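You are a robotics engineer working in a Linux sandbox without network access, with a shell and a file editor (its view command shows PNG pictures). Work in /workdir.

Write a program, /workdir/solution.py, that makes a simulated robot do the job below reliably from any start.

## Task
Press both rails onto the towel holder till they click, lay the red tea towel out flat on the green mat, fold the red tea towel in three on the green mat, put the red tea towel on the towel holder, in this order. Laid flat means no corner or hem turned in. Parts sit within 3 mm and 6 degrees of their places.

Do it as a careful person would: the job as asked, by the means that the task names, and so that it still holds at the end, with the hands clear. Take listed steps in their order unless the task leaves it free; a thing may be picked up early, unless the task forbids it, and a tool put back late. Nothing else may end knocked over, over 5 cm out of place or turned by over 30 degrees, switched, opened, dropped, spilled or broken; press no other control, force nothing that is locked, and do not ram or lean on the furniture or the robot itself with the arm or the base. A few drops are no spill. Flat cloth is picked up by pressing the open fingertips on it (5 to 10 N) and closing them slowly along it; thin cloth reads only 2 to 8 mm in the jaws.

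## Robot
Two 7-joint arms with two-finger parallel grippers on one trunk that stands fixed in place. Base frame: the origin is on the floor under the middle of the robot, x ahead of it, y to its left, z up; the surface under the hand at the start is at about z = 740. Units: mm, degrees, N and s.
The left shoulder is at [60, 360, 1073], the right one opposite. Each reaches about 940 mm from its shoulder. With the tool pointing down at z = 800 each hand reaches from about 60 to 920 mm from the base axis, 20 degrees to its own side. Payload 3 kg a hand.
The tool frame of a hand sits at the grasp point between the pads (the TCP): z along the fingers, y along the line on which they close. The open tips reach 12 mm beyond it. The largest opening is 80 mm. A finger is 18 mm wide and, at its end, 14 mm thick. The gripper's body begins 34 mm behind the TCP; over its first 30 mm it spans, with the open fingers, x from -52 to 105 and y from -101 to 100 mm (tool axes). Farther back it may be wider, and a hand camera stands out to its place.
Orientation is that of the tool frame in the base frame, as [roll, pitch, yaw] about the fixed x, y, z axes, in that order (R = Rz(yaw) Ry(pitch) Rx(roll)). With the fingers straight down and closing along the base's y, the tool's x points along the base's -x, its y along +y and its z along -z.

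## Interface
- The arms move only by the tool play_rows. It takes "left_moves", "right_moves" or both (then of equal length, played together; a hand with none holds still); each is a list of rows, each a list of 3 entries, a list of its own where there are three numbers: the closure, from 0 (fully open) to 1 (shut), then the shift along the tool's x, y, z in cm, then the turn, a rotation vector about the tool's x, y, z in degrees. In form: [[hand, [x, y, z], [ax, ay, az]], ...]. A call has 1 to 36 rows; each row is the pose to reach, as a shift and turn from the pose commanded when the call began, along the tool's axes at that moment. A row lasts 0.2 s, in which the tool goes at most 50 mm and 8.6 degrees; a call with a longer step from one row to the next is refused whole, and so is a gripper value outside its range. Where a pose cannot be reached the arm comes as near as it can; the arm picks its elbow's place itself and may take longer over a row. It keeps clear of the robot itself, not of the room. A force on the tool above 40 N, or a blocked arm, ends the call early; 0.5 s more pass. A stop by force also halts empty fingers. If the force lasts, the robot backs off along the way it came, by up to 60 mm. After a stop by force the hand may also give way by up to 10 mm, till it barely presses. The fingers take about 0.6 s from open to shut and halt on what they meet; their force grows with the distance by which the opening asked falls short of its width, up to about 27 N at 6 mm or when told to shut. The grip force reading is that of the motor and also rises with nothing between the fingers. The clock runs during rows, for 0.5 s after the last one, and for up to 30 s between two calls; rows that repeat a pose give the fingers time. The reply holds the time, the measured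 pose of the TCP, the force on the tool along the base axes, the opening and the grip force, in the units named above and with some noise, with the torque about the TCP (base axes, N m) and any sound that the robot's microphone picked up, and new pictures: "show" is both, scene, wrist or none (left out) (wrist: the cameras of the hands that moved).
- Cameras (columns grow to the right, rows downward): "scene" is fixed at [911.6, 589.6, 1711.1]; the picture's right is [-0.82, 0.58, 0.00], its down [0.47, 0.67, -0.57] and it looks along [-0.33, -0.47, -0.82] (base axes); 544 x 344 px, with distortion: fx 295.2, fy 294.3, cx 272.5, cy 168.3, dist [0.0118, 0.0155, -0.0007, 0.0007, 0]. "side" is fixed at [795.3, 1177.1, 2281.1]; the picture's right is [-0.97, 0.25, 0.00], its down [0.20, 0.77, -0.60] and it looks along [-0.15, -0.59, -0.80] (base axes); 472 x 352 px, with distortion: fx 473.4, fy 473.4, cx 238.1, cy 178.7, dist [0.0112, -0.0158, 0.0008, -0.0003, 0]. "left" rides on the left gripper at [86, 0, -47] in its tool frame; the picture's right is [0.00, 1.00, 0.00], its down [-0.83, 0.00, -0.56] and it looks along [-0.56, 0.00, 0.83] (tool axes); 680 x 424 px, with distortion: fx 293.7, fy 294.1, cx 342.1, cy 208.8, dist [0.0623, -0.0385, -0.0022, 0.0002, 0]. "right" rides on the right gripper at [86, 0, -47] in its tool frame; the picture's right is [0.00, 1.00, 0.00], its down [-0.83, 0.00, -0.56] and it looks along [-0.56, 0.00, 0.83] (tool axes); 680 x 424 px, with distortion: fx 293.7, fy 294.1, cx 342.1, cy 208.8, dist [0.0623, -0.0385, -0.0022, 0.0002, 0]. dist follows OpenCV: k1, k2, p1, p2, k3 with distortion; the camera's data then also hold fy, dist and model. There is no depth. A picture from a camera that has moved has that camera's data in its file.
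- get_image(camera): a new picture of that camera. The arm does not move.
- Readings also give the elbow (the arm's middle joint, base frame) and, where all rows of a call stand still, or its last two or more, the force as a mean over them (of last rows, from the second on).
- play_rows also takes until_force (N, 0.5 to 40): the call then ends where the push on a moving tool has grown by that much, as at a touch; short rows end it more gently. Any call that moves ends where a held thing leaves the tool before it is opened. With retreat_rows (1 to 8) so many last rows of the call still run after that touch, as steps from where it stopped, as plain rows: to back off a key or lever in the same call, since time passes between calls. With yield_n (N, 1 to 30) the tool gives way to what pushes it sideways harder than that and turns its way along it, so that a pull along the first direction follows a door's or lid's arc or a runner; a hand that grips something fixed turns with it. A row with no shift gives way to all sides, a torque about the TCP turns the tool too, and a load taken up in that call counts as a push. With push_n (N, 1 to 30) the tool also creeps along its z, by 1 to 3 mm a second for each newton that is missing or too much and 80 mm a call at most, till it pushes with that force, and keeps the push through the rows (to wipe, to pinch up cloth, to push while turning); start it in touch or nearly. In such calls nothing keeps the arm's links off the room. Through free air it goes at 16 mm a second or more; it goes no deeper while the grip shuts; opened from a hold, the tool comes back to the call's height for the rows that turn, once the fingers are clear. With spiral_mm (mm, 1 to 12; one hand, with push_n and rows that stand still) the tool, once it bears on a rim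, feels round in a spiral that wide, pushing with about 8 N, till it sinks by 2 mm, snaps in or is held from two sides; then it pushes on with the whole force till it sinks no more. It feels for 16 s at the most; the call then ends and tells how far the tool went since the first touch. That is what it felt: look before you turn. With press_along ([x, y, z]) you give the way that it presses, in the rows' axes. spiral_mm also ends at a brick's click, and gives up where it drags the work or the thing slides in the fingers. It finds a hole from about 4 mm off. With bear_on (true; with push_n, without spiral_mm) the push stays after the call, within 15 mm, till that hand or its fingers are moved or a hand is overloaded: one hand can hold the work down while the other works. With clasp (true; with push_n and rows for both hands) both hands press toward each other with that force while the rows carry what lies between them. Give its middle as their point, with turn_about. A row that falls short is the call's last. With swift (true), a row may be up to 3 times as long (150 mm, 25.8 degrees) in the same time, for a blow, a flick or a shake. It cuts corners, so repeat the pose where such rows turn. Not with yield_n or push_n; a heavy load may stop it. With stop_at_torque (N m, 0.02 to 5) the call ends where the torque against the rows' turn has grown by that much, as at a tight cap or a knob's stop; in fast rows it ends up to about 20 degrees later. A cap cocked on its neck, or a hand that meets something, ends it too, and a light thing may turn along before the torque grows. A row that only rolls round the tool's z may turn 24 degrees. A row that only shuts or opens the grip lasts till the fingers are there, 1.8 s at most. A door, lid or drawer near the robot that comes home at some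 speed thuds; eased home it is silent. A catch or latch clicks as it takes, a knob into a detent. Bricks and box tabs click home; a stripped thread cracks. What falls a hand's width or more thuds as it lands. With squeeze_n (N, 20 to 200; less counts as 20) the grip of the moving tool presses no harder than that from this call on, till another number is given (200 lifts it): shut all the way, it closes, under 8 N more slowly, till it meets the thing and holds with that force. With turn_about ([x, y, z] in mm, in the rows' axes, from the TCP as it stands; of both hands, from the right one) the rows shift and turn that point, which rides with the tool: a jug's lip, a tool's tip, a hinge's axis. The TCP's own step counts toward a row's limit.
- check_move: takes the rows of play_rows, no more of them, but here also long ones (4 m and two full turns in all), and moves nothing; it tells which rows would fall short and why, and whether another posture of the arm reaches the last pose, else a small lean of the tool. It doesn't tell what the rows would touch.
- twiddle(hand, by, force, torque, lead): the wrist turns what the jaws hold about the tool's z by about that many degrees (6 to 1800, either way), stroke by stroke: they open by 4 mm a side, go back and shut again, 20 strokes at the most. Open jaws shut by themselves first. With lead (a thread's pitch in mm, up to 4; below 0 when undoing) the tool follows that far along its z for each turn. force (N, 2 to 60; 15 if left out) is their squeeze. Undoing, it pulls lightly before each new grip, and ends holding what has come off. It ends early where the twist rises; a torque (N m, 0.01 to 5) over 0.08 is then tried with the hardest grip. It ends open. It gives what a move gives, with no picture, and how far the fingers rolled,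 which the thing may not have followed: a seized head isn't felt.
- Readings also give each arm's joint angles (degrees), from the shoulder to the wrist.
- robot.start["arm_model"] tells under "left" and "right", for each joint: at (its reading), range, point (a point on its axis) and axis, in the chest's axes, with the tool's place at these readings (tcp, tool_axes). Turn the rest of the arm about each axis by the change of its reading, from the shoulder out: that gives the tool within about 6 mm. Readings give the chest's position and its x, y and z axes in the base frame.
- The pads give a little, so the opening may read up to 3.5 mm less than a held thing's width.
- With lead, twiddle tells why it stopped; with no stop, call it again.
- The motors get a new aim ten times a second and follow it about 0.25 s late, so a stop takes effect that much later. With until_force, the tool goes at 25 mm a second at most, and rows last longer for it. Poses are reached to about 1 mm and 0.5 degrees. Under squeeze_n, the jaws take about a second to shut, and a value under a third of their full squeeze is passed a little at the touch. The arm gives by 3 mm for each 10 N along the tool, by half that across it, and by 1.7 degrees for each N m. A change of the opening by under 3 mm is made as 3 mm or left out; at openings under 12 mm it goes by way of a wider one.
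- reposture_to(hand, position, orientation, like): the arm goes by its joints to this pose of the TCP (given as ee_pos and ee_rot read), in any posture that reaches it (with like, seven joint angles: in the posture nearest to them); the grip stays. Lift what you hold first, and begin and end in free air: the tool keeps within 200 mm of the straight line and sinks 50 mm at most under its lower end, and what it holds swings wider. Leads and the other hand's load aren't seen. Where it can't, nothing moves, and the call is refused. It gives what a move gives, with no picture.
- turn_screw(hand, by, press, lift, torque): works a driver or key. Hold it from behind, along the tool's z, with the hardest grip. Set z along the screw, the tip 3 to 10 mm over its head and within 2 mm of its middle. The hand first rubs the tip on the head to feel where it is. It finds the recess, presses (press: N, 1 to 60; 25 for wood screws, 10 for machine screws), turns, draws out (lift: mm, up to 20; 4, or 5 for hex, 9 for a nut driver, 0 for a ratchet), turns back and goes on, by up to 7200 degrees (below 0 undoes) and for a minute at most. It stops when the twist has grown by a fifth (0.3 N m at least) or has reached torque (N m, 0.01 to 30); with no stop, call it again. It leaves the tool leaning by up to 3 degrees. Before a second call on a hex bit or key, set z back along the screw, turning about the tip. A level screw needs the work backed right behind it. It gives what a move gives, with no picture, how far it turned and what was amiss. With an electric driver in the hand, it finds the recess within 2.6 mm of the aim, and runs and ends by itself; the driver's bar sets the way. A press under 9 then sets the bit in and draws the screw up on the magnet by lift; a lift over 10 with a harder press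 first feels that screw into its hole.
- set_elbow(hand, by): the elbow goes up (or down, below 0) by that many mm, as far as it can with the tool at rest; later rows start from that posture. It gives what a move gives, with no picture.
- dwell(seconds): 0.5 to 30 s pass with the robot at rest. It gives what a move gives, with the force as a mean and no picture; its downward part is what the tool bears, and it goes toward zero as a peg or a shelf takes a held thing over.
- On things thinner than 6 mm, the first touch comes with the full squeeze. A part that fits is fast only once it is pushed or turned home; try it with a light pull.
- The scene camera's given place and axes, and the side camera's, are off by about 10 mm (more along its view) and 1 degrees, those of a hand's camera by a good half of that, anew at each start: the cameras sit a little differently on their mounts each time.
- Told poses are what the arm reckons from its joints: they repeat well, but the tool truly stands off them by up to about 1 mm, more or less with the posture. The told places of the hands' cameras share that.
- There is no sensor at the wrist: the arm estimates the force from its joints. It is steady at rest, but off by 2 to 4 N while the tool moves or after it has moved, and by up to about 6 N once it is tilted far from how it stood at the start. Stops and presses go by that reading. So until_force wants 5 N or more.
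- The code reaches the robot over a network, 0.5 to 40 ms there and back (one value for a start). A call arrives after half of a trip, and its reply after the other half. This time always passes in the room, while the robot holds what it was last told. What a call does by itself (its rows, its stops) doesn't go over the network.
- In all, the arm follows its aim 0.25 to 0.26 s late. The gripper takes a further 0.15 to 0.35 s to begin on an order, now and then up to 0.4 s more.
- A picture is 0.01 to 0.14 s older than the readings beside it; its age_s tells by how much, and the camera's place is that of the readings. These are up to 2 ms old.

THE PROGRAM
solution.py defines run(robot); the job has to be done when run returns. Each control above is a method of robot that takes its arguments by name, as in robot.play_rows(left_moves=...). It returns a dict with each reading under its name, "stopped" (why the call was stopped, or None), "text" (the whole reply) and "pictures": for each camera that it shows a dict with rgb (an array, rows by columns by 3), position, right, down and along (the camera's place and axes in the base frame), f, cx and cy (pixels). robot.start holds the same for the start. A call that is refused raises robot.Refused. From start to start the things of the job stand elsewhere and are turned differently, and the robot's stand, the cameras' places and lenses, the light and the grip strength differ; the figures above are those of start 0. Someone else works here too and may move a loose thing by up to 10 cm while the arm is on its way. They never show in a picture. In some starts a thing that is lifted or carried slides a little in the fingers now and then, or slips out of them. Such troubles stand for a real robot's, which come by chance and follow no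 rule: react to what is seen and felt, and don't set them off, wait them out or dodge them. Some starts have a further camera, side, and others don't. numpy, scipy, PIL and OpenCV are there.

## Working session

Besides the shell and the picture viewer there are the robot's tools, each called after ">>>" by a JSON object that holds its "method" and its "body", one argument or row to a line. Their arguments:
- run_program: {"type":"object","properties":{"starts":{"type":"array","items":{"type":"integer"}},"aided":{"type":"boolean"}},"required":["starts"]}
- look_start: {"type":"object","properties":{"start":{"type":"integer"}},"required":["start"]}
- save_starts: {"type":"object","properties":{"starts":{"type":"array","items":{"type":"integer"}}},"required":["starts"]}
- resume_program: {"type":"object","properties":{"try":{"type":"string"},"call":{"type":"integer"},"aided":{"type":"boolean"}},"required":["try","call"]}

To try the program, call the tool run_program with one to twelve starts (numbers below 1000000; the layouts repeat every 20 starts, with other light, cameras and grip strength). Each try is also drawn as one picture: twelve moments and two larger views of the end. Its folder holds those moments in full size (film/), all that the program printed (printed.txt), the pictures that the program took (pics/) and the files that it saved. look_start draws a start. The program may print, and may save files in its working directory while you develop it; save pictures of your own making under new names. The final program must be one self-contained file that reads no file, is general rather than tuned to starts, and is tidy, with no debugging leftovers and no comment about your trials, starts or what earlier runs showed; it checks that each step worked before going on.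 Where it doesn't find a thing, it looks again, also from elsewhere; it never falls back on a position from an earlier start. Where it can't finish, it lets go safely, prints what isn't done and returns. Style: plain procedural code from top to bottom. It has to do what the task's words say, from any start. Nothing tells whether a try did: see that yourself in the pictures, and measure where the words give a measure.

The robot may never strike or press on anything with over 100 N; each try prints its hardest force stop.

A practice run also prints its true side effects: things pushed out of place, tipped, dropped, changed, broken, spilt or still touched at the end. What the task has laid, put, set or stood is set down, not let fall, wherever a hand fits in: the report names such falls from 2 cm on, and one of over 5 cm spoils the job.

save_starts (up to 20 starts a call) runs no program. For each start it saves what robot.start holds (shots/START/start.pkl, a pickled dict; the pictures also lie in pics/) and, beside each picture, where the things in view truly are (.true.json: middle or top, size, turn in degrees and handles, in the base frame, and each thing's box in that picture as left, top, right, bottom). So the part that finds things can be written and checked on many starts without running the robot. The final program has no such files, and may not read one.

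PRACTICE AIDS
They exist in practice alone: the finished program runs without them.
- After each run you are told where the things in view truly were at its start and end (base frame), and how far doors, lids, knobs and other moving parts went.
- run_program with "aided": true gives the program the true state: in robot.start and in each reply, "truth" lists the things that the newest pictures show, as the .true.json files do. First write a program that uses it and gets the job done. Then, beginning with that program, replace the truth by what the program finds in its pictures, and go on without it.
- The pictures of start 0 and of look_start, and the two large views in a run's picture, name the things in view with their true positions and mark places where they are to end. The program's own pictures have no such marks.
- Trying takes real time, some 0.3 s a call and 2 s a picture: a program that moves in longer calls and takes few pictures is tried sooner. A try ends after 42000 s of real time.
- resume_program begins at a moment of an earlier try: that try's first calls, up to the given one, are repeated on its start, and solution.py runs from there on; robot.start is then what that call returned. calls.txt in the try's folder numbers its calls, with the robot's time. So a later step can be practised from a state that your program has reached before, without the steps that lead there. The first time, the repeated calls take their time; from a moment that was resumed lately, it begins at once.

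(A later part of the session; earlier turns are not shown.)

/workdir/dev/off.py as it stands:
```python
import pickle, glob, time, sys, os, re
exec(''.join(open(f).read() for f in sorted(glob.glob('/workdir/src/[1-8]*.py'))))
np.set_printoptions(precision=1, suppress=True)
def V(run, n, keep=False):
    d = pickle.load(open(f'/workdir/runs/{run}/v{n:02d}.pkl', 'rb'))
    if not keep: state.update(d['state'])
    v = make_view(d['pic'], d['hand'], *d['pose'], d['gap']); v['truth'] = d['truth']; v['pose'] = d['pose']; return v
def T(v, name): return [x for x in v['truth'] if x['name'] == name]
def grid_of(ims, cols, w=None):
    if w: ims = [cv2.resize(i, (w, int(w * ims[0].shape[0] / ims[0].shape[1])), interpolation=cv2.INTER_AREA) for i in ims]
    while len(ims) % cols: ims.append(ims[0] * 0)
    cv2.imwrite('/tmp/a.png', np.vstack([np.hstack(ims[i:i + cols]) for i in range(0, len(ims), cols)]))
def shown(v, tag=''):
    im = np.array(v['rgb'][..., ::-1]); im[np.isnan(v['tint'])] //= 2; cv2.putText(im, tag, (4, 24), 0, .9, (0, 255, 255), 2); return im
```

>>> {"method": "run_program", "body": {
  "starts": [20,21,22,23,24,25,26,27,30,33,35,38],
  "aided": true
}}

```text
start 20: the program ran to its end; ended at 814 s after 384 calls; force stops 0; side effects: th towel is still touched; picture: runs/020_start20/film.png
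truly, at the start (base frame, mm): towel holder middle [476.0, -335.0, 754.0], turned 130.0 degrees; side rail middle [453.0, -308.0, 778.0], turned 130.0 degrees; side rail middle [499.0, -363.0, 778.0], turned 130.0 degrees; red tea towel middle [442.0, 367.0, 762.0], its own corners [[473.0, 348.0, 741.0], [506.0, 261.0, 742.0], [362.0, 409.0, 741.0], [508.0, 468.0, 742.0]], 21% lying open; green mat top [470.0, -5.0, 740.0], turned -90.0 degrees; towel holder top [476.0, -335.0, 754.0], turned 130.0 degrees
truly, at the end (base frame, mm): towel holder middle [476.0, -429.0, 754.0], turned 132.0 degrees; side rail middle [409.0, -354.0, 778.0], turned 131.0 degrees; side rail middle [542.0, -504.0, 778.0], turned 132.0 degrees; red tea towel middle [471.0, 33.0, 745.0], its own corners [[604.0, -147.0, 741.0], [367.0, -155.0, 741.0], [365.0, 224.0, 741.0], [557.0, 116.0, 741.0]], 76% lying open; green mat top [470.0, -5.0, 740.0], turned -90.0 degrees; towel holder top [476.0, -429.0, 754.0], turned 132.0 degrees
, outward)
    ~~~~~~~~~~^^^^^^^^^^^^^^^^
  File "solution.py", line 1333, in w
    try: r = fn(*a, **k)
             ~~^^^^^^^^^
  File "solution.py", line 1021, in smooth_out
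    play(robot, rows, push_n=5)
    ~~~~^^^^^^^^^^^^^^^^^^^^^^^
  File "solution.py", line 1368, in play
    if _tm.time() - _D['t0'] > LIMIT: raise Late()
                                      ^^^^^^^^^^^^
<run_path>.Late

start 21: the program ran to its end; ended at 185 s after 105 calls; force stops 0; side effects: th towel on the floor; picture: runs/020_start21/film.png
truly, at the start (base frame, mm): towel holder middle [644.0, -203.0, 754.0], turned -129.0 degrees; side rail middle [621.0, -231.0, 778.0], turned -129.0 degrees; side rail middle [666.0, -175.0, 778.0], turned -129.0 degrees; red tea towel middle [497.0, 426.0, 763.0], its own corners [[532.0, 392.0, 741.0], [559.0, 303.0, 766.0], [416.0, 449.0, 741.0], [535.0, 562.0, 741.0]], 25% lying open; green mat top [620.0, 45.0, 740.0], turned -90.0 degrees; towel holder top [644.0, -203.0, 754.0], turned -129.0 degrees
truly, at the end (base frame, mm): towel holder middle [645.0, -205.0, 754.0], turned -128.0 degrees; side rail middle [583.0, -284.0, 778.0], turned -128.0 degrees; side rail middle [707.0, -127.0, 778.0], turned -129.0 degrees; red tea towel middle [388.0, 358.0, 19.0], its own corners [[424.0, 419.0, 1.0], [379.0, 391.0, 1.0], [467.0, 363.0, 1.0], [347.0, 346.0, 40.0]], 18% lying open; green mat top [620.0, 45.0, 740.0], turned -90.0 degrees; towel holder top [645.0, -205.0, 754.0], turned -128.0 degrees
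Not done: the towel is not laid flat, folded or on the holder.

start 22: the program ran to its end; ended at 953 s after 442 calls; force stops 1, the hardest at 52 N; side effects: none; picture: runs/020_start22/film.png
truly, at the start (base frame, mm): towel holder middle [544.0, -363.0, 754.0], turned 1.0 degrees; side rail middle [580.0, -362.0, 778.0], turned 1.0 degrees; side rail middle [508.0, -364.0, 778.0], turned 1.0 degrees; red tea towel middle [531.0, 269.0, 763.0], its own corners [[555.0, 244.0, 741.0], [612.0, 171.0, 765.0], [433.0, 248.0, 741.0], [553.0, 396.0, 741.0]], 23% lying open; green mat top [570.0, -55.0, 740.0], turned -90.0 degrees; towel holder top [544.0, -363.0, 754.0], turned 1.0 degrees
truly, at the end (base frame, mm): towel holder middle [540.0, -455.0, 754.0], turned 1.0 degrees; side rail middle [640.0, -453.0, 779.0], turned 1.0 degrees; side rail middle [440.0, -457.0, 778.0], turned 1.0 degrees; red tea towel middle [572.0, -13.0, 742.0], its own corners [[782.0, -158.0, 741.0], [786.0, 107.0, 748.0], [415.0, 137.0, 741.0], [432.0, -116.0, 743.0]], 89% lying open; green mat top [570.0, -55.0, 740.0], turned -90.0 degrees; towel holder top [540.0, -455.0, 754.0], turned 1.0 degrees
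avel(robot, rest=1, **routes)
  File "solution.py", line 187, in travel
    if not play(robot, {hand: poses[:36] for hand, poses in rows.items()}, **named):
           ~~~~^^^^^^^^^^^^^^^^^^^^^^^^^^^^^^^^^^^^^^^^^^^^^^^^^^^^^^^^^^^^^^^^^^^^
  File "solution.py", line 1368, in play
    if _tm.time() - _D['t0'] > LIMIT: raise Late()
                                      ^^^^^^^^^^^^
<run_path>.Late

start 23: the program ran to its end; ended at 254 s after 142 calls; force stops 0; side effects: th towel on the floor; picture: runs/020_start23/film.png
truly, at the start (base frame, mm): towel holder middle [451.0, -245.0, 754.0], turned -96.0 degrees; side rail middle [447.0, -280.0, 778.0], turned -96.0 degrees; side rail middle [455.0, -209.0, 778.0], turned -96.0 degrees; red tea towel middle [370.0, 459.0, 761.0], its own corners [[396.0, 440.0, 741.0], [440.0, 369.0, 763.0], [303.0, 479.0, 786.0], [434.0, 582.0, 741.0]], 22% lying open; green mat top [470.0, 45.0, 740.0], turned -90.0 degrees; towel holder top [451.0, -245.0, 754.0], turned -96.0 degrees
truly, at the end (base frame, mm): towel holder middle [451.0, -246.0, 754.0], turned -96.0 degrees; side rail middle [441.0, -345.0, 778.0], turned -96.0 degrees; side rail middle [462.0, -146.0, 779.0], turned -96.0 degrees; red tea towel middle [243.0, 429.0, 11.0], its own corners [[355.0, 471.0, 1.0], [206.0, 637.0, 12.0], [243.0, 310.0, 15.0], [300.0, 236.0, 1.0]], 40% lying open; green mat top [470.0, 45.0, 740.0], turned -90.0 degrees; towel holder top [451.0, -246.0, 754.0], turned -96.0 degrees
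Not done: the towel is not laid flat, folded or on the holder.

start 24: the program ran to its end; ended at 766 s after 348 calls; force stops 3, the hardest at 54 N; side effects: none; picture: runs/020_start24/film.png
truly, at the start (base frame, mm): towel holder middle [503.0, -437.0, 754.0], turned 73.0 degrees; side rail middle [514.0, -403.0, 778.0], turned 73.0 degrees; side rail middle [492.0, -471.0, 778.0], turned 73.0 degrees; red tea towel middle [451.0, 271.0, 762.0], its own corners [[490.0, 251.0, 741.0], [549.0, 195.0, 766.0], [346.0, 327.0, 741.0], [422.0, 402.0, 741.0]], 25% lying open; green mat top [470.0, -105.0, 740.0], turned -90.0 degrees; towel holder top [503.0, -437.0, 754.0], turned 73.0 degrees
truly, at the end (base frame, mm): towel holder middle [498.0, -440.0, 754.0], turned 73.0 degrees; side rail middle [528.0, -344.0, 778.0], turned 73.0 degrees; side rail middle [469.0, -535.0, 778.0], turned 73.0 degrees; red tea towel middle [471.0, -93.0, 743.0], its own corners [[346.0, 136.0, 741.0], [569.0, 97.0, 741.0], [545.0, -311.0, 741.0], [366.0, -259.0, 741.0]], 88% lying open; green mat top [470.0, -105.0, 740.0], turned -90.0 degrees; towel holder top [498.0, -440.0, 754.0], turned 73.0 degrees
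Not done: the towel is not laid flat, folded or on the holder.

start 25: the program ran to its end; ended at 764 s after 316 calls; force stops 0; side effects: none; picture: runs/020_start25/film.png
truly, at the start (base frame, mm): towel holder middle [527.0, -388.0, 754.0], turned 176.0 degrees; side rail middle [491.0, -385.0, 778.0], turned 176.0 degrees; side rail middle [563.0, -391.0, 778.0], turned 176.0 degrees; red tea towel middle [495.0, 332.0, 767.0], its own corners [[516.0, 312.0, 741.0], [573.0, 244.0, 767.0], [432.0, 313.0, 743.0], [506.0, 478.0, 741.0]], 20% lying open; green mat top [520.0, -55.0, 740.0], turned -90.0 degrees; towel holder top [527.0, -388.0, 754.0], turned 176.0 degrees
truly, at the end (base frame, mm): towel holder middle [527.0, -390.0, 754.0], turned 175.0 degrees; side rail middle [427.0, -381.0, 778.0], turned 175.0 degrees; side rail middle [626.0, -399.0, 778.0], turned 175.0 degrees; red tea towel middle [518.0, -75.0, 746.0], its own corners [[645.0, -213.0, 745.0], [460.0, -130.0, 761.0], [383.0, 127.0, 741.0], [619.0, 83.0, 755.0]], 76% lying open; green mat top [520.0, -55.0, 740.0], turned -90.0 degrees; towel holder top [527.0, -390.0, 754.0], turned 175.0 degrees
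Not done: the towel is not laid flat, folded or on the holder.

start 26: the program ran to its end; ended at 277 s after 209 calls; force stops 0; side effects: none; picture: runs/020_start26/film.png
truly, at the start (base frame, mm): towel holder middle [619.0, -375.0, 754.0], turned 7.0 degrees; side rail middle [654.0, -371.0, 778.0], turned 7.0 degrees; side rail middle [583.0, -379.0, 778.0], turned 7.0 degrees; red tea towel middle [620.0, 274.0, 760.0], its own corners [[651.0, 249.0, 741.0], [679.0, 159.0, 764.0], [536.0, 316.0, 742.0], [695.0, 393.0, 741.0]], 23% lying open; green mat top [620.0, -105.0, 740.0], turned -90.0 degrees; towel holder top [619.0, -375.0, 754.0], turned 7.0 degrees
truly, at the end (base frame, mm): towel holder middle [552.0, -389.0, 754.0], turned 5.0 degrees; side rail middle [609.0, -178.0, 758.0], turned 73.0 degrees; side rail middle [453.0, -398.0, 778.0], turned 5.0 degrees; red tea towel middle [620.0, 274.0, 760.0], its own corners [[651.0, 249.0, 741.0], [679.0, 159.0, 764.0], [536.0, 316.0, 742.0], [695.0, 393.0, 741.0]], 23% lying open; green mat top [620.0, -105.0, 740.0], turned -90.0 degrees; towel holder top [552.0, -389.0, 754.0], turned 5.0 degrees
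Not done: the rails are not both clicked on; the towel was not begun.

start 27: the program ran to its end; ended at 593 s after 255 calls; force stops 0; side effects: th towel on the floor; picture: runs/020_start27/film.png
truly, at the start (base frame, mm): towel holder middle [583.0, -304.0, 754.0], turned 60.0 degrees; side rail middle [601.0, -273.0, 778.0], turned 60.0 degrees; side rail middle [565.0, -335.0, 778.0], turned 60.0 degrees; red tea towel middle [558.0, 433.0, 764.0], its own corners [[584.0, 412.0, 741.0], [638.0, 341.0, 762.0], [479.0, 461.0, 772.0], [617.0, 555.0, 743.0]], 20% lying open; green mat top [570.0, 45.0, 740.0], turned -90.0 degrees; towel holder top [583.0, -304.0, 754.0], turned 60.0 degrees
truly, at the end (base frame, mm): towel holder middle [584.0, -382.0, 754.0], turned 61.0 degrees; side rail middle [633.0, -295.0, 778.0], turned 60.0 degrees; side rail middle [535.0, -469.0, 778.0], turned 61.0 degrees; red tea towel middle [382.0, 157.0, 10.0], its own corners [[363.0, 71.0, 8.0], [254.0, 52.0, 10.0], [419.0, 59.0, 1.0], [521.0, 299.0, 2.0]], 31% lying open; green mat top [570.0, 45.0, 740.0], turned -90.0 degrees; towel holder top [584.0, -382.0, 754.0], turned 61.0 degrees
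Not done: the towel is not laid flat, folded or on the holder; the holder is not back in its place.

start 30: the program ran to its end; ended at 655 s after 258 calls; force stops 0; side effects: none; picture: runs/020_start30/film.png
truly, at the start (base frame, mm): towel holder middle [537.0, -440.0, 754.0], turned -147.0 degrees; side rail middle [507.0, -460.0, 778.0], turned -147.0 degrees; side rail middle [567.0, -421.0, 778.0], turned -147.0 degrees; red tea towel middle [449.0, 265.0, 762.0], its own corners [[494.0, 266.0, 741.0], [554.0, 182.0, 776.0], [328.0, 277.0, 745.0], [466.0, 401.0, 757.0]], 24% lying open; green mat top [520.0, -55.0, 740.0], turned -90.0 degrees; towel holder top [537.0, -440.0, 754.0], turned -147.0 degrees
truly, at the end (base frame, mm): towel holder middle [537.0, -441.0, 754.0], turned -147.0 degrees; side rail middle [453.0, -496.0, 778.0], turned -147.0 degrees; side rail middle [621.0, -387.0, 778.0], turned -147.0 degrees; red tea towel middle [518.0, -40.0, 743.0], its own corners [[384.0, 146.0, 741.0], [623.0, 38.0, 742.0], [654.0, -250.0, 743.0], [399.0, -249.0, 741.0]], 83% lying open; green mat top [520.0, -55.0, 740.0], turned -90.0 degrees; towel holder top [537.0, -441.0, 754.0], turned -147.0 degrees
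Not done: the towel is not laid flat, folded or on the holder.

start 33: the program ran to its end; ended at 810 s after 360 calls; force stops 0; side effects: none; picture: runs/020_start33/film.png
truly, at the start (base frame, mm): towel holder middle [524.0, -316.0, 754.0], turned -15.0 degrees; side rail middle [559.0, -325.0, 778.0], turned -15.0 degrees; side rail middle [489.0, -307.0, 778.0], turned -15.0 degrees; red tea towel middle [456.0, 335.0, 761.0], its own corners [[495.0, 308.0, 742.0], [518.0, 218.0, 765.0], [355.0, 441.0, 742.0], [490.0, 457.0, 742.0]], 27% lying open; green mat top [520.0, -5.0, 740.0], turned -90.0 degrees; towel holder top [524.0, -316.0, 754.0], turned -15.0 degrees
truly, at the end (base frame, mm): towel holder middle [522.0, -317.0, 754.0], turned -15.0 degrees; side rail middle [618.0, -344.0, 778.0], turned -16.0 degrees; side rail middle [425.0, -291.0, 778.0], turned -15.0 degrees; red tea towel middle [528.0, 9.0, 744.0], its own corners [[760.0, 118.0, 742.0], [713.0, -144.0, 746.0], [327.0, -76.0, 741.0], [389.0, 152.0, 744.0]], 79% lying open; green mat top [520.0, -5.0, 740.0], turned -90.0 degrees; towel holder top [522.0, -317.0, 754.0], turned -15.0 degrees
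Not done: the towel is not laid flat, folded or on the holder.

start 35: the program ran to its end; ended at 148 s after 117 calls; force stops 17, the hardest at 82 N; side effects: none; picture: runs/020_start35/film.png
truly, at the start (base frame, mm): towel holder middle [449.0, -415.0, 754.0], turned 86.0 degrees; side rail middle [452.0, -379.0, 778.0], turned 86.0 degrees; side rail middle [447.0, -451.0, 778.0], turned 86.0 degrees; red tea towel middle [384.0, 417.0, 760.0], its own corners [[423.0, 397.0, 741.0], [475.0, 323.0, 742.0], [290.0, 449.0, 741.0], [420.0, 535.0, 741.0]], 24% lying open; green mat top [470.0, -5.0, 740.0], turned -90.0 degrees; towel holder top [449.0, -415.0, 754.0], turned 86.0 degrees
truly, at the end (base frame, mm): towel holder middle [449.0, -416.0, 754.0], turned 86.0 degrees; side rail middle [455.0, -316.0, 778.0], turned 86.0 degrees; side rail middle [435.0, -579.0, 749.0], turned -92.0 degrees; red tea towel middle [384.0, 417.0, 760.0], its own corners [[423.0, 397.0, 741.0], [475.0, 323.0, 742.0], [290.0, 449.0, 741.0], [420.0, 535.0, 741.0]], 24% lying open; green mat top [470.0, -5.0, 740.0], turned -90.0 degrees; towel holder top [449.0, -416.0, 754.0], turned 86.0 degrees
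Not done: the rails are not both clicked on; the towel was not begun.

start 38: the program ran to its end; ended at 679 s after 325 calls; force stops 1, the hardest at 54 N; side effects: none; picture: runs/020_start38/film.png
truly, at the start (base frame, mm): towel holder middle [449.0, -380.0, 754.0], turned -29.0 degrees; side rail middle [481.0, -398.0, 778.0], turned -29.0 degrees; side rail middle [418.0, -363.0, 778.0], turned -29.0 degrees; red tea towel middle [305.0, 309.0, 763.0], its own corners [[337.0, 285.0, 741.0], [379.0, 213.0, 784.0], [225.0, 312.0, 743.0], [327.0, 470.0, 745.0]], 23% lying open; green mat top [420.0, -55.0, 740.0], turned -90.0 degrees; towel holder top [449.0, -380.0, 754.0], turned -29.0 degrees
truly, at the end (base frame, mm): towel holder middle [444.0, -381.0, 754.0], turned -29.0 degrees; side rail middle [531.0, -429.0, 778.0], turned -29.0 degrees; side rail middle [357.0, -332.0, 778.0], turned -29.0 degrees; red tea towel middle [488.0, 5.0, 744.0], its own corners [[425.0, 154.0, 743.0], [453.0, -99.0, 741.0], [682.0, -132.0, 741.0], [642.0, 122.0, 741.0]], 70% lying open; green mat top [420.0, -55.0, 740.0], turned -90.0 degrees; towel holder top [444.0, -381.0, 754.0], turned -29.0 degrees
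Not done: the towel is not laid flat, folded or on the holder.
```

```bash
cd /workdir; cat dev/towels.py; for s in 20 22 24 25 30 33 38 27; do echo "== $s"; grep -E "< look_at_towel|> shake_out|> lay_by_hem|< lay_by_hem|photo" runs/020_start$s/log.txt | awk '/photo/{p=$4" "$8} /< look_at_towel/{printf "%s/%s [%s] ", $1,$2,p} /> shake_out/{printf "SHAKE; "} /> lay_by_hem/{match($0,/length:[0-9]+/); printf "%s", substr($0,RSTART+7,RLENGTH-7); match($0,/span:[0-9]+/); printf " %s", substr($0,RSTART,RLENGTH); match($0,/clean:[A-Z]/); printf " %s", substr($0,RSTART+6,1)} /< lay_by_hem None/{printf " FAIL"} /< lay_by_hem/{printf "; "}'; echo; done
```

```text
# towels.py run [first] [count] [cols]: plan views of every towel photo
import sys; A=sys.argv[1:]
exec(open('/workdir/dev/off.py').read())
def planrgb(v, lo, hi, step):
    g = plan_grid(lo, hi, step); v['f32'] = np.asarray(v['rgb'], np.float32)
    im = np.nan_to_num(plan(v, 'f32', g, TABLE + 2))[::-1, ::-1, ::-1]
    return np.ascontiguousarray(np.clip(im * 1.25, 0, 255).astype(np.uint8))
def cell(run, n, step=2.7):
    v = V(run, n); m = state['mat']['xy']; lo, hi = m + [-240, -330], m + [260, 480]
    im = planrgb(v, lo, hi, step); px = lambda p: (int((hi[1] - p[1]) / step), int((hi[0] - p[0]) / step))
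    tw = T(v, 'red tea towel') if v['truth'] else []
    if tw:
        for k, c in enumerate(tw[0]['own_corners']): cv2.putText(im, str(k), (px(c)[0] - 4, px(c)[1] + 4), 0, .45, (255, 255, 0), 1)
    cv2.putText(im, f"{run.split('start')[1]}:{n} {tw[0]['lies_open'] if tw else ''}", (3, 14), 0, .5, (0, 255, 255), 1)
    return im
if __name__ == '__main__':
    ims = []
    for run in A[0].split(','):
        L = open(f'/workdir/runs/{run}/log.txt').read(); L = L[max(L.find('look_at_towel'), 0):]
        ns = [int(x) for x in re.findall(r'photo v(\d+)', L)]
        a = int(A[1]) if len(A) > 1 else 0; c = int(A[2]) if len(A) > 2 else 99
        ims += [cell(run, n) for n in ns[a:a + c]]
    grid_of(ims, int(A[3]) if len(A) > 3 else 5)
== 20
143.5/581 [v17 0.21] SHAKE; 171.2/800 [v19 0.37] 220.1/1285 [v22 0.46] 280 span:210 T; 258.4/1611 [v23 0.56] 280 span:224 F; 290.3/1958 [v24 0.57] 280 span:224 F; 319.3/2242 [v25 0.53] SHAKE; 345.7/2503 [v27 0.41] 395.8/3113 [v30 0.28] SHAKE; 421.5/3350 [v32 0.32] 465.2/3760 [v35 0.52] SHAKE; 498.6/4032 [v37 0.36] 563.8/4609 [v41 0.33] 280 span:291 F; 602.1/4946 [v45 0.27] SHAKE; 605.6/4958 [v47 0.27] SHAKE; 630.4/5150 [v49 0.3] 682.3/5595 [v52 0.42] 280 span:216 F; 718.8/5865 [v54 0.82] 450 span:388 T FAIL; 752.9/6083 [v55 0.75] 280 span:267 T; 790.9/6314 [v57 0.84] 450 span:392 T
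== 22
212.5/777 [v28 0.23] SHAKE; 235.7/971 [v29 0.42] 285.5/1401 [v31 0.5] 280 span:188 F; 325.7/1778 [v32 0.65] 450 span:385 T FAIL; 342.2/1865 [v33 0.65] 280 span:180 T; 377.7/2169 [v34 0.68] SHAKE; 401.9/2371 [v35 0.47] 451.1/2978 [v37 0.6] 450 span:404 T; 479.6/3230 [v38 0.93] 450 span:437 T; 513.2/3513 [v39 0.98] 547.6/3790 [v40 0.34] 581.6/3928 [v46 0.34] 612.8/4183 [v48 0.33] 621.6/4210 [v49 0.33] 680.7/4462 [v58 0.34] SHAKE; 704.9/4662 [v59 0.25] 280 span:206 F; 741.6/5014 [v61 0.26] SHAKE; 766.4/5176 [v62 0.45] 814.6/5544 [v64 0.52] 280 span:216 F; 854.2/5825 [v65 0.94] 450 span:406 F; 888.9/6062 [v66 0.85] 450 span:405 F; 918.1/6273 [v67 0.87] 280 span:255 F; 953.0/6511 [v68 0.89] 450 span:385 T
== 24
135.5/542 [v17 0.25] SHAKE; 186.6/958 [v20 0.53] 280 span:215 F; 226.8/1305 [v21 0.63] 280 span:219 F FAIL; 267.2/1629 [v26 0.16] SHAKE; 294.7/1907 [v28 0.3] 345.0/2384 [v31 0.35] SHAKE; 367.6/2604 [v32 0.47] 420.8/3179 [v35 0.35] SHAKE; 445.2/3356 [v37 0.44] 496.8/3873 [v40 0.49] SHAKE; 551.7/4334 [v42 0.66] 450 span:411 T; 584.2/4601 [v43 0.87] 450 span:441 T; 614.1/4830 [v44 0.9] 450 span:442 T FAIL; 626.7/4889 [v45 0.88] 450 span:421 T; 656.1/5126 [v46 0.83] 280 span:235 T; 692.9/5368 [v48 0.87] 450 span:416 T; 723.3/5585 [v49 0.91] 450 span:421 F; 
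== 25
75.4/273 [v15 0.2] SHAKE; 120.6/682 [v17 0.54] 280 span:252 F; 160.1/980 [v19 0.33] SHAKE; 186.8/1203 [v21 0.34] 233.8/1668 [v23 0.53] 280 span:187 F; 270.6/2062 [v24 0.55] SHAKE; 319.2/2539 [v26 0.48] SHAKE; 345.2/2835 [v27 0.37] 393.9/3320 [v29 0.26] SHAKE; 420.1/3535 [v31 0.3] 471.7/4046 [v34 0.31] SHAKE; 498.5/4283 [v36 0.36] 544.1/4727 [v38 0.51] 280 span:229 F; 579.0/4996 [v39 0.93] 450 span:380 F; 616.1/5269 [v40 0.79] 450 span:341 F; 644.8/5488 [v41 0.72] 280 span:276 T; 679.2/5759 [v43 0.74] 280 span:263 F; 715.0/6047 [v44 0.83] 450 span:371 F; 
== 30
73.0/262 [v15 0.24] SHAKE; 95.9/458 [v16 0.46] 141.4/834 [v18 0.52] 280 span:204 F; 174.1/1108 [v19 0.67] 280 span:192 T; 209.8/1415 [v20 0.71] 280 span:262 F; 240.4/1720 [v21 0.69] SHAKE; 264.7/1913 [v23 0.36] 316.0/2521 [v25 0.5] 280 span:218 T; 353.0/2937 [v26 0.82] 450 span:402 F; 390.5/3248 [v27 0.88] 450 span:410 T; 423.0/3546 [v28 0.89] 280 span:267 T; 461.6/3873 [v29 0.93] 450 span:402 F; 500.5/4143 [v30 0.92] 450 span:430 T; 534.1/4410 [v31 0.88] 280 span:265 T; 575.5/4741 [v32 0.88] 450 span:414 F; 611.7/5033 [v33 0.81] 450 span:396 T; 
== 33
88.3/331 [v15 0.27] SHAKE; 111.5/513 [v17 0.38] 157.7/906 [v19 0.63] 450 span:395 T; 183.4/1123 [v20 0.85] 450 span:446 T; 211.6/1359 [v21 0.96] 243.8/1612 [v22 0.41] 245.0/1617 [v23 0.41] 280 span:273 T FAIL; 263.7/1764 [v24 0.41] 280 span:278 T; 292.5/2039 [v25 0.71] 280 span:263 T; 323.2/2311 [v26 0.9] 450 span:409 F; 356.1/2612 [v27 0.79] 450 span:384 T; 385.2/2948 [v28 0.78] 280 span:272 T; 416.2/3215 [v30 0.78] 450 span:350 T; 452.4/3503 [v31 0.76] 450 span:353 T FAIL; 478.5/3734 [v32 0.45] SHAKE; 534.2/4233 [v35 0.4] SHAKE; 560.7/4426 [v37 0.42] 607.8/4867 [v39 0.44] 280 span:207 F; 641.1/5141 [v40 0.63] SHAKE; 682.9/5486 [v42 0.29] SHAKE; 706.7/5691 [v44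 0.3] 755.0/6125 [v46 0.51] 280 span:229 T; 
== 38
160.3/630 [v17 0.23] SHAKE; 185.6/832 [v19 0.35] 233.5/1335 [v22 0.44] 280 span:221 F; 268.2/1618 [v24 0.74] 450 span:405 F; 300.6/1882 [v25 0.89] 450 span:396 T; 333.9/2187 [v26 0.84] 280 span:271 T; 372.8/2542 [v28 0.92] 450 span:387 F; 405.1/2894 [v29 0.88] 450 span:396 T; 436.3/3159 [v30 0.87] 280 span:270 T; 479.4/3496 [v32 0.88] 450 span:364 F; 518.7/3827 [v33 0.66] 280 span:262 F; 560.0/4127 [v35 0.91] 450 span:401 T; 593.8/4368 [v36 0.88] 280 span:270 T; 631.4/4651 [v38 0.77] 450 span:351 F FAIL; 645.7/4737 [v41 0.7] SHAKE; 
== 27
88.8/334 [v15 0.2] SHAKE; 112.4/585 [v17 0.26] 159.9/996 [v19 0.52] 280 span:207 F; 192.0/1276 [v20 0.79] 450 span:382 F; 225.5/1537 [v21 0.8] 450 span:388 T; 258.3/1845 [v22 0.84] 280 span:238 F; 295.6/2122 [v24 0.72] 280 span:263 T; 332.7/2473 [v25 0.79] 450 span:328 T; 370.8/2923 [v26 0.66] 280 span:263 T; 405.1/3216 [v27 0.98] 450 span:383 F; 442.5/3504 [v28 0.78] 280 span:266 T; 480.0/3841 [v29 0.7] 280 span:262 F; 516.7/4132 [v31 0.94] 450 span:426 F; 549.7/4360 [v32 0.9] 450 span:345 F; 579.0/4571 [v36 0.31] 
```

```bash
cd /workdir; python3 dev/towels.py 020_start27 0 30 5
```

```text
(no output)
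```

View /tmp/a.png

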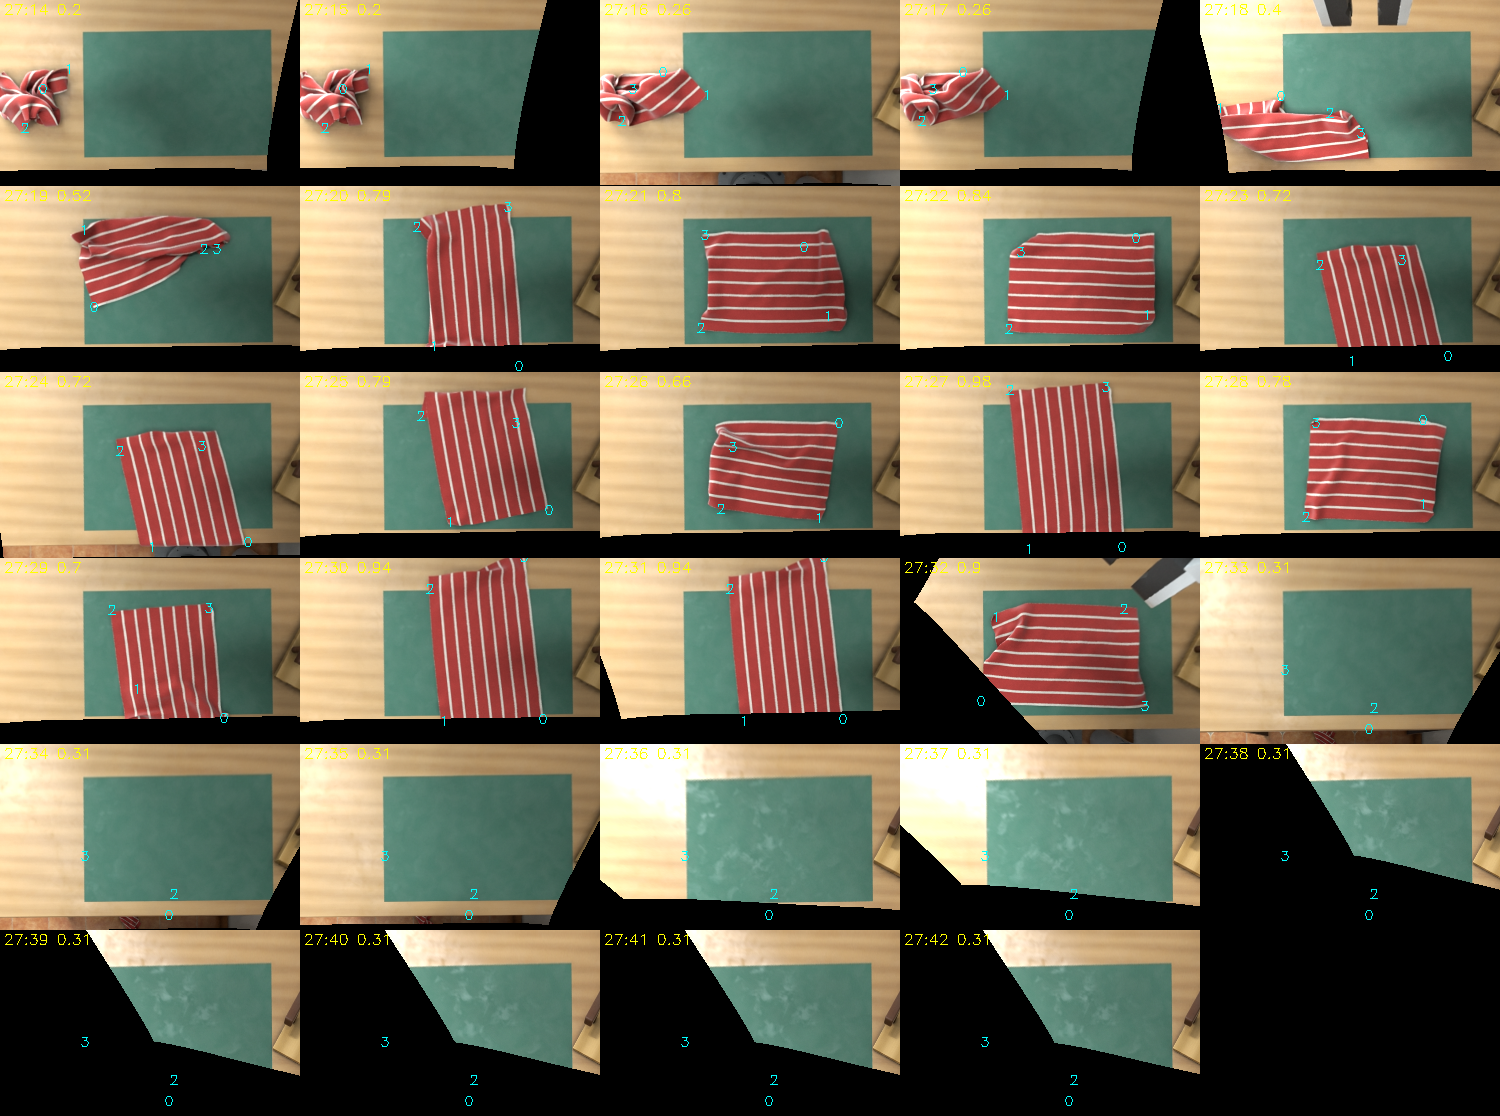

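```bash
cd /workdir; python3 dev/towels.py 020_start30,020_start38 0 30 6; cp /tmp/a.png /tmp/b.png;  python3 dev/towels.py 020_start33 0 36 6
```

```text
(no output)
```

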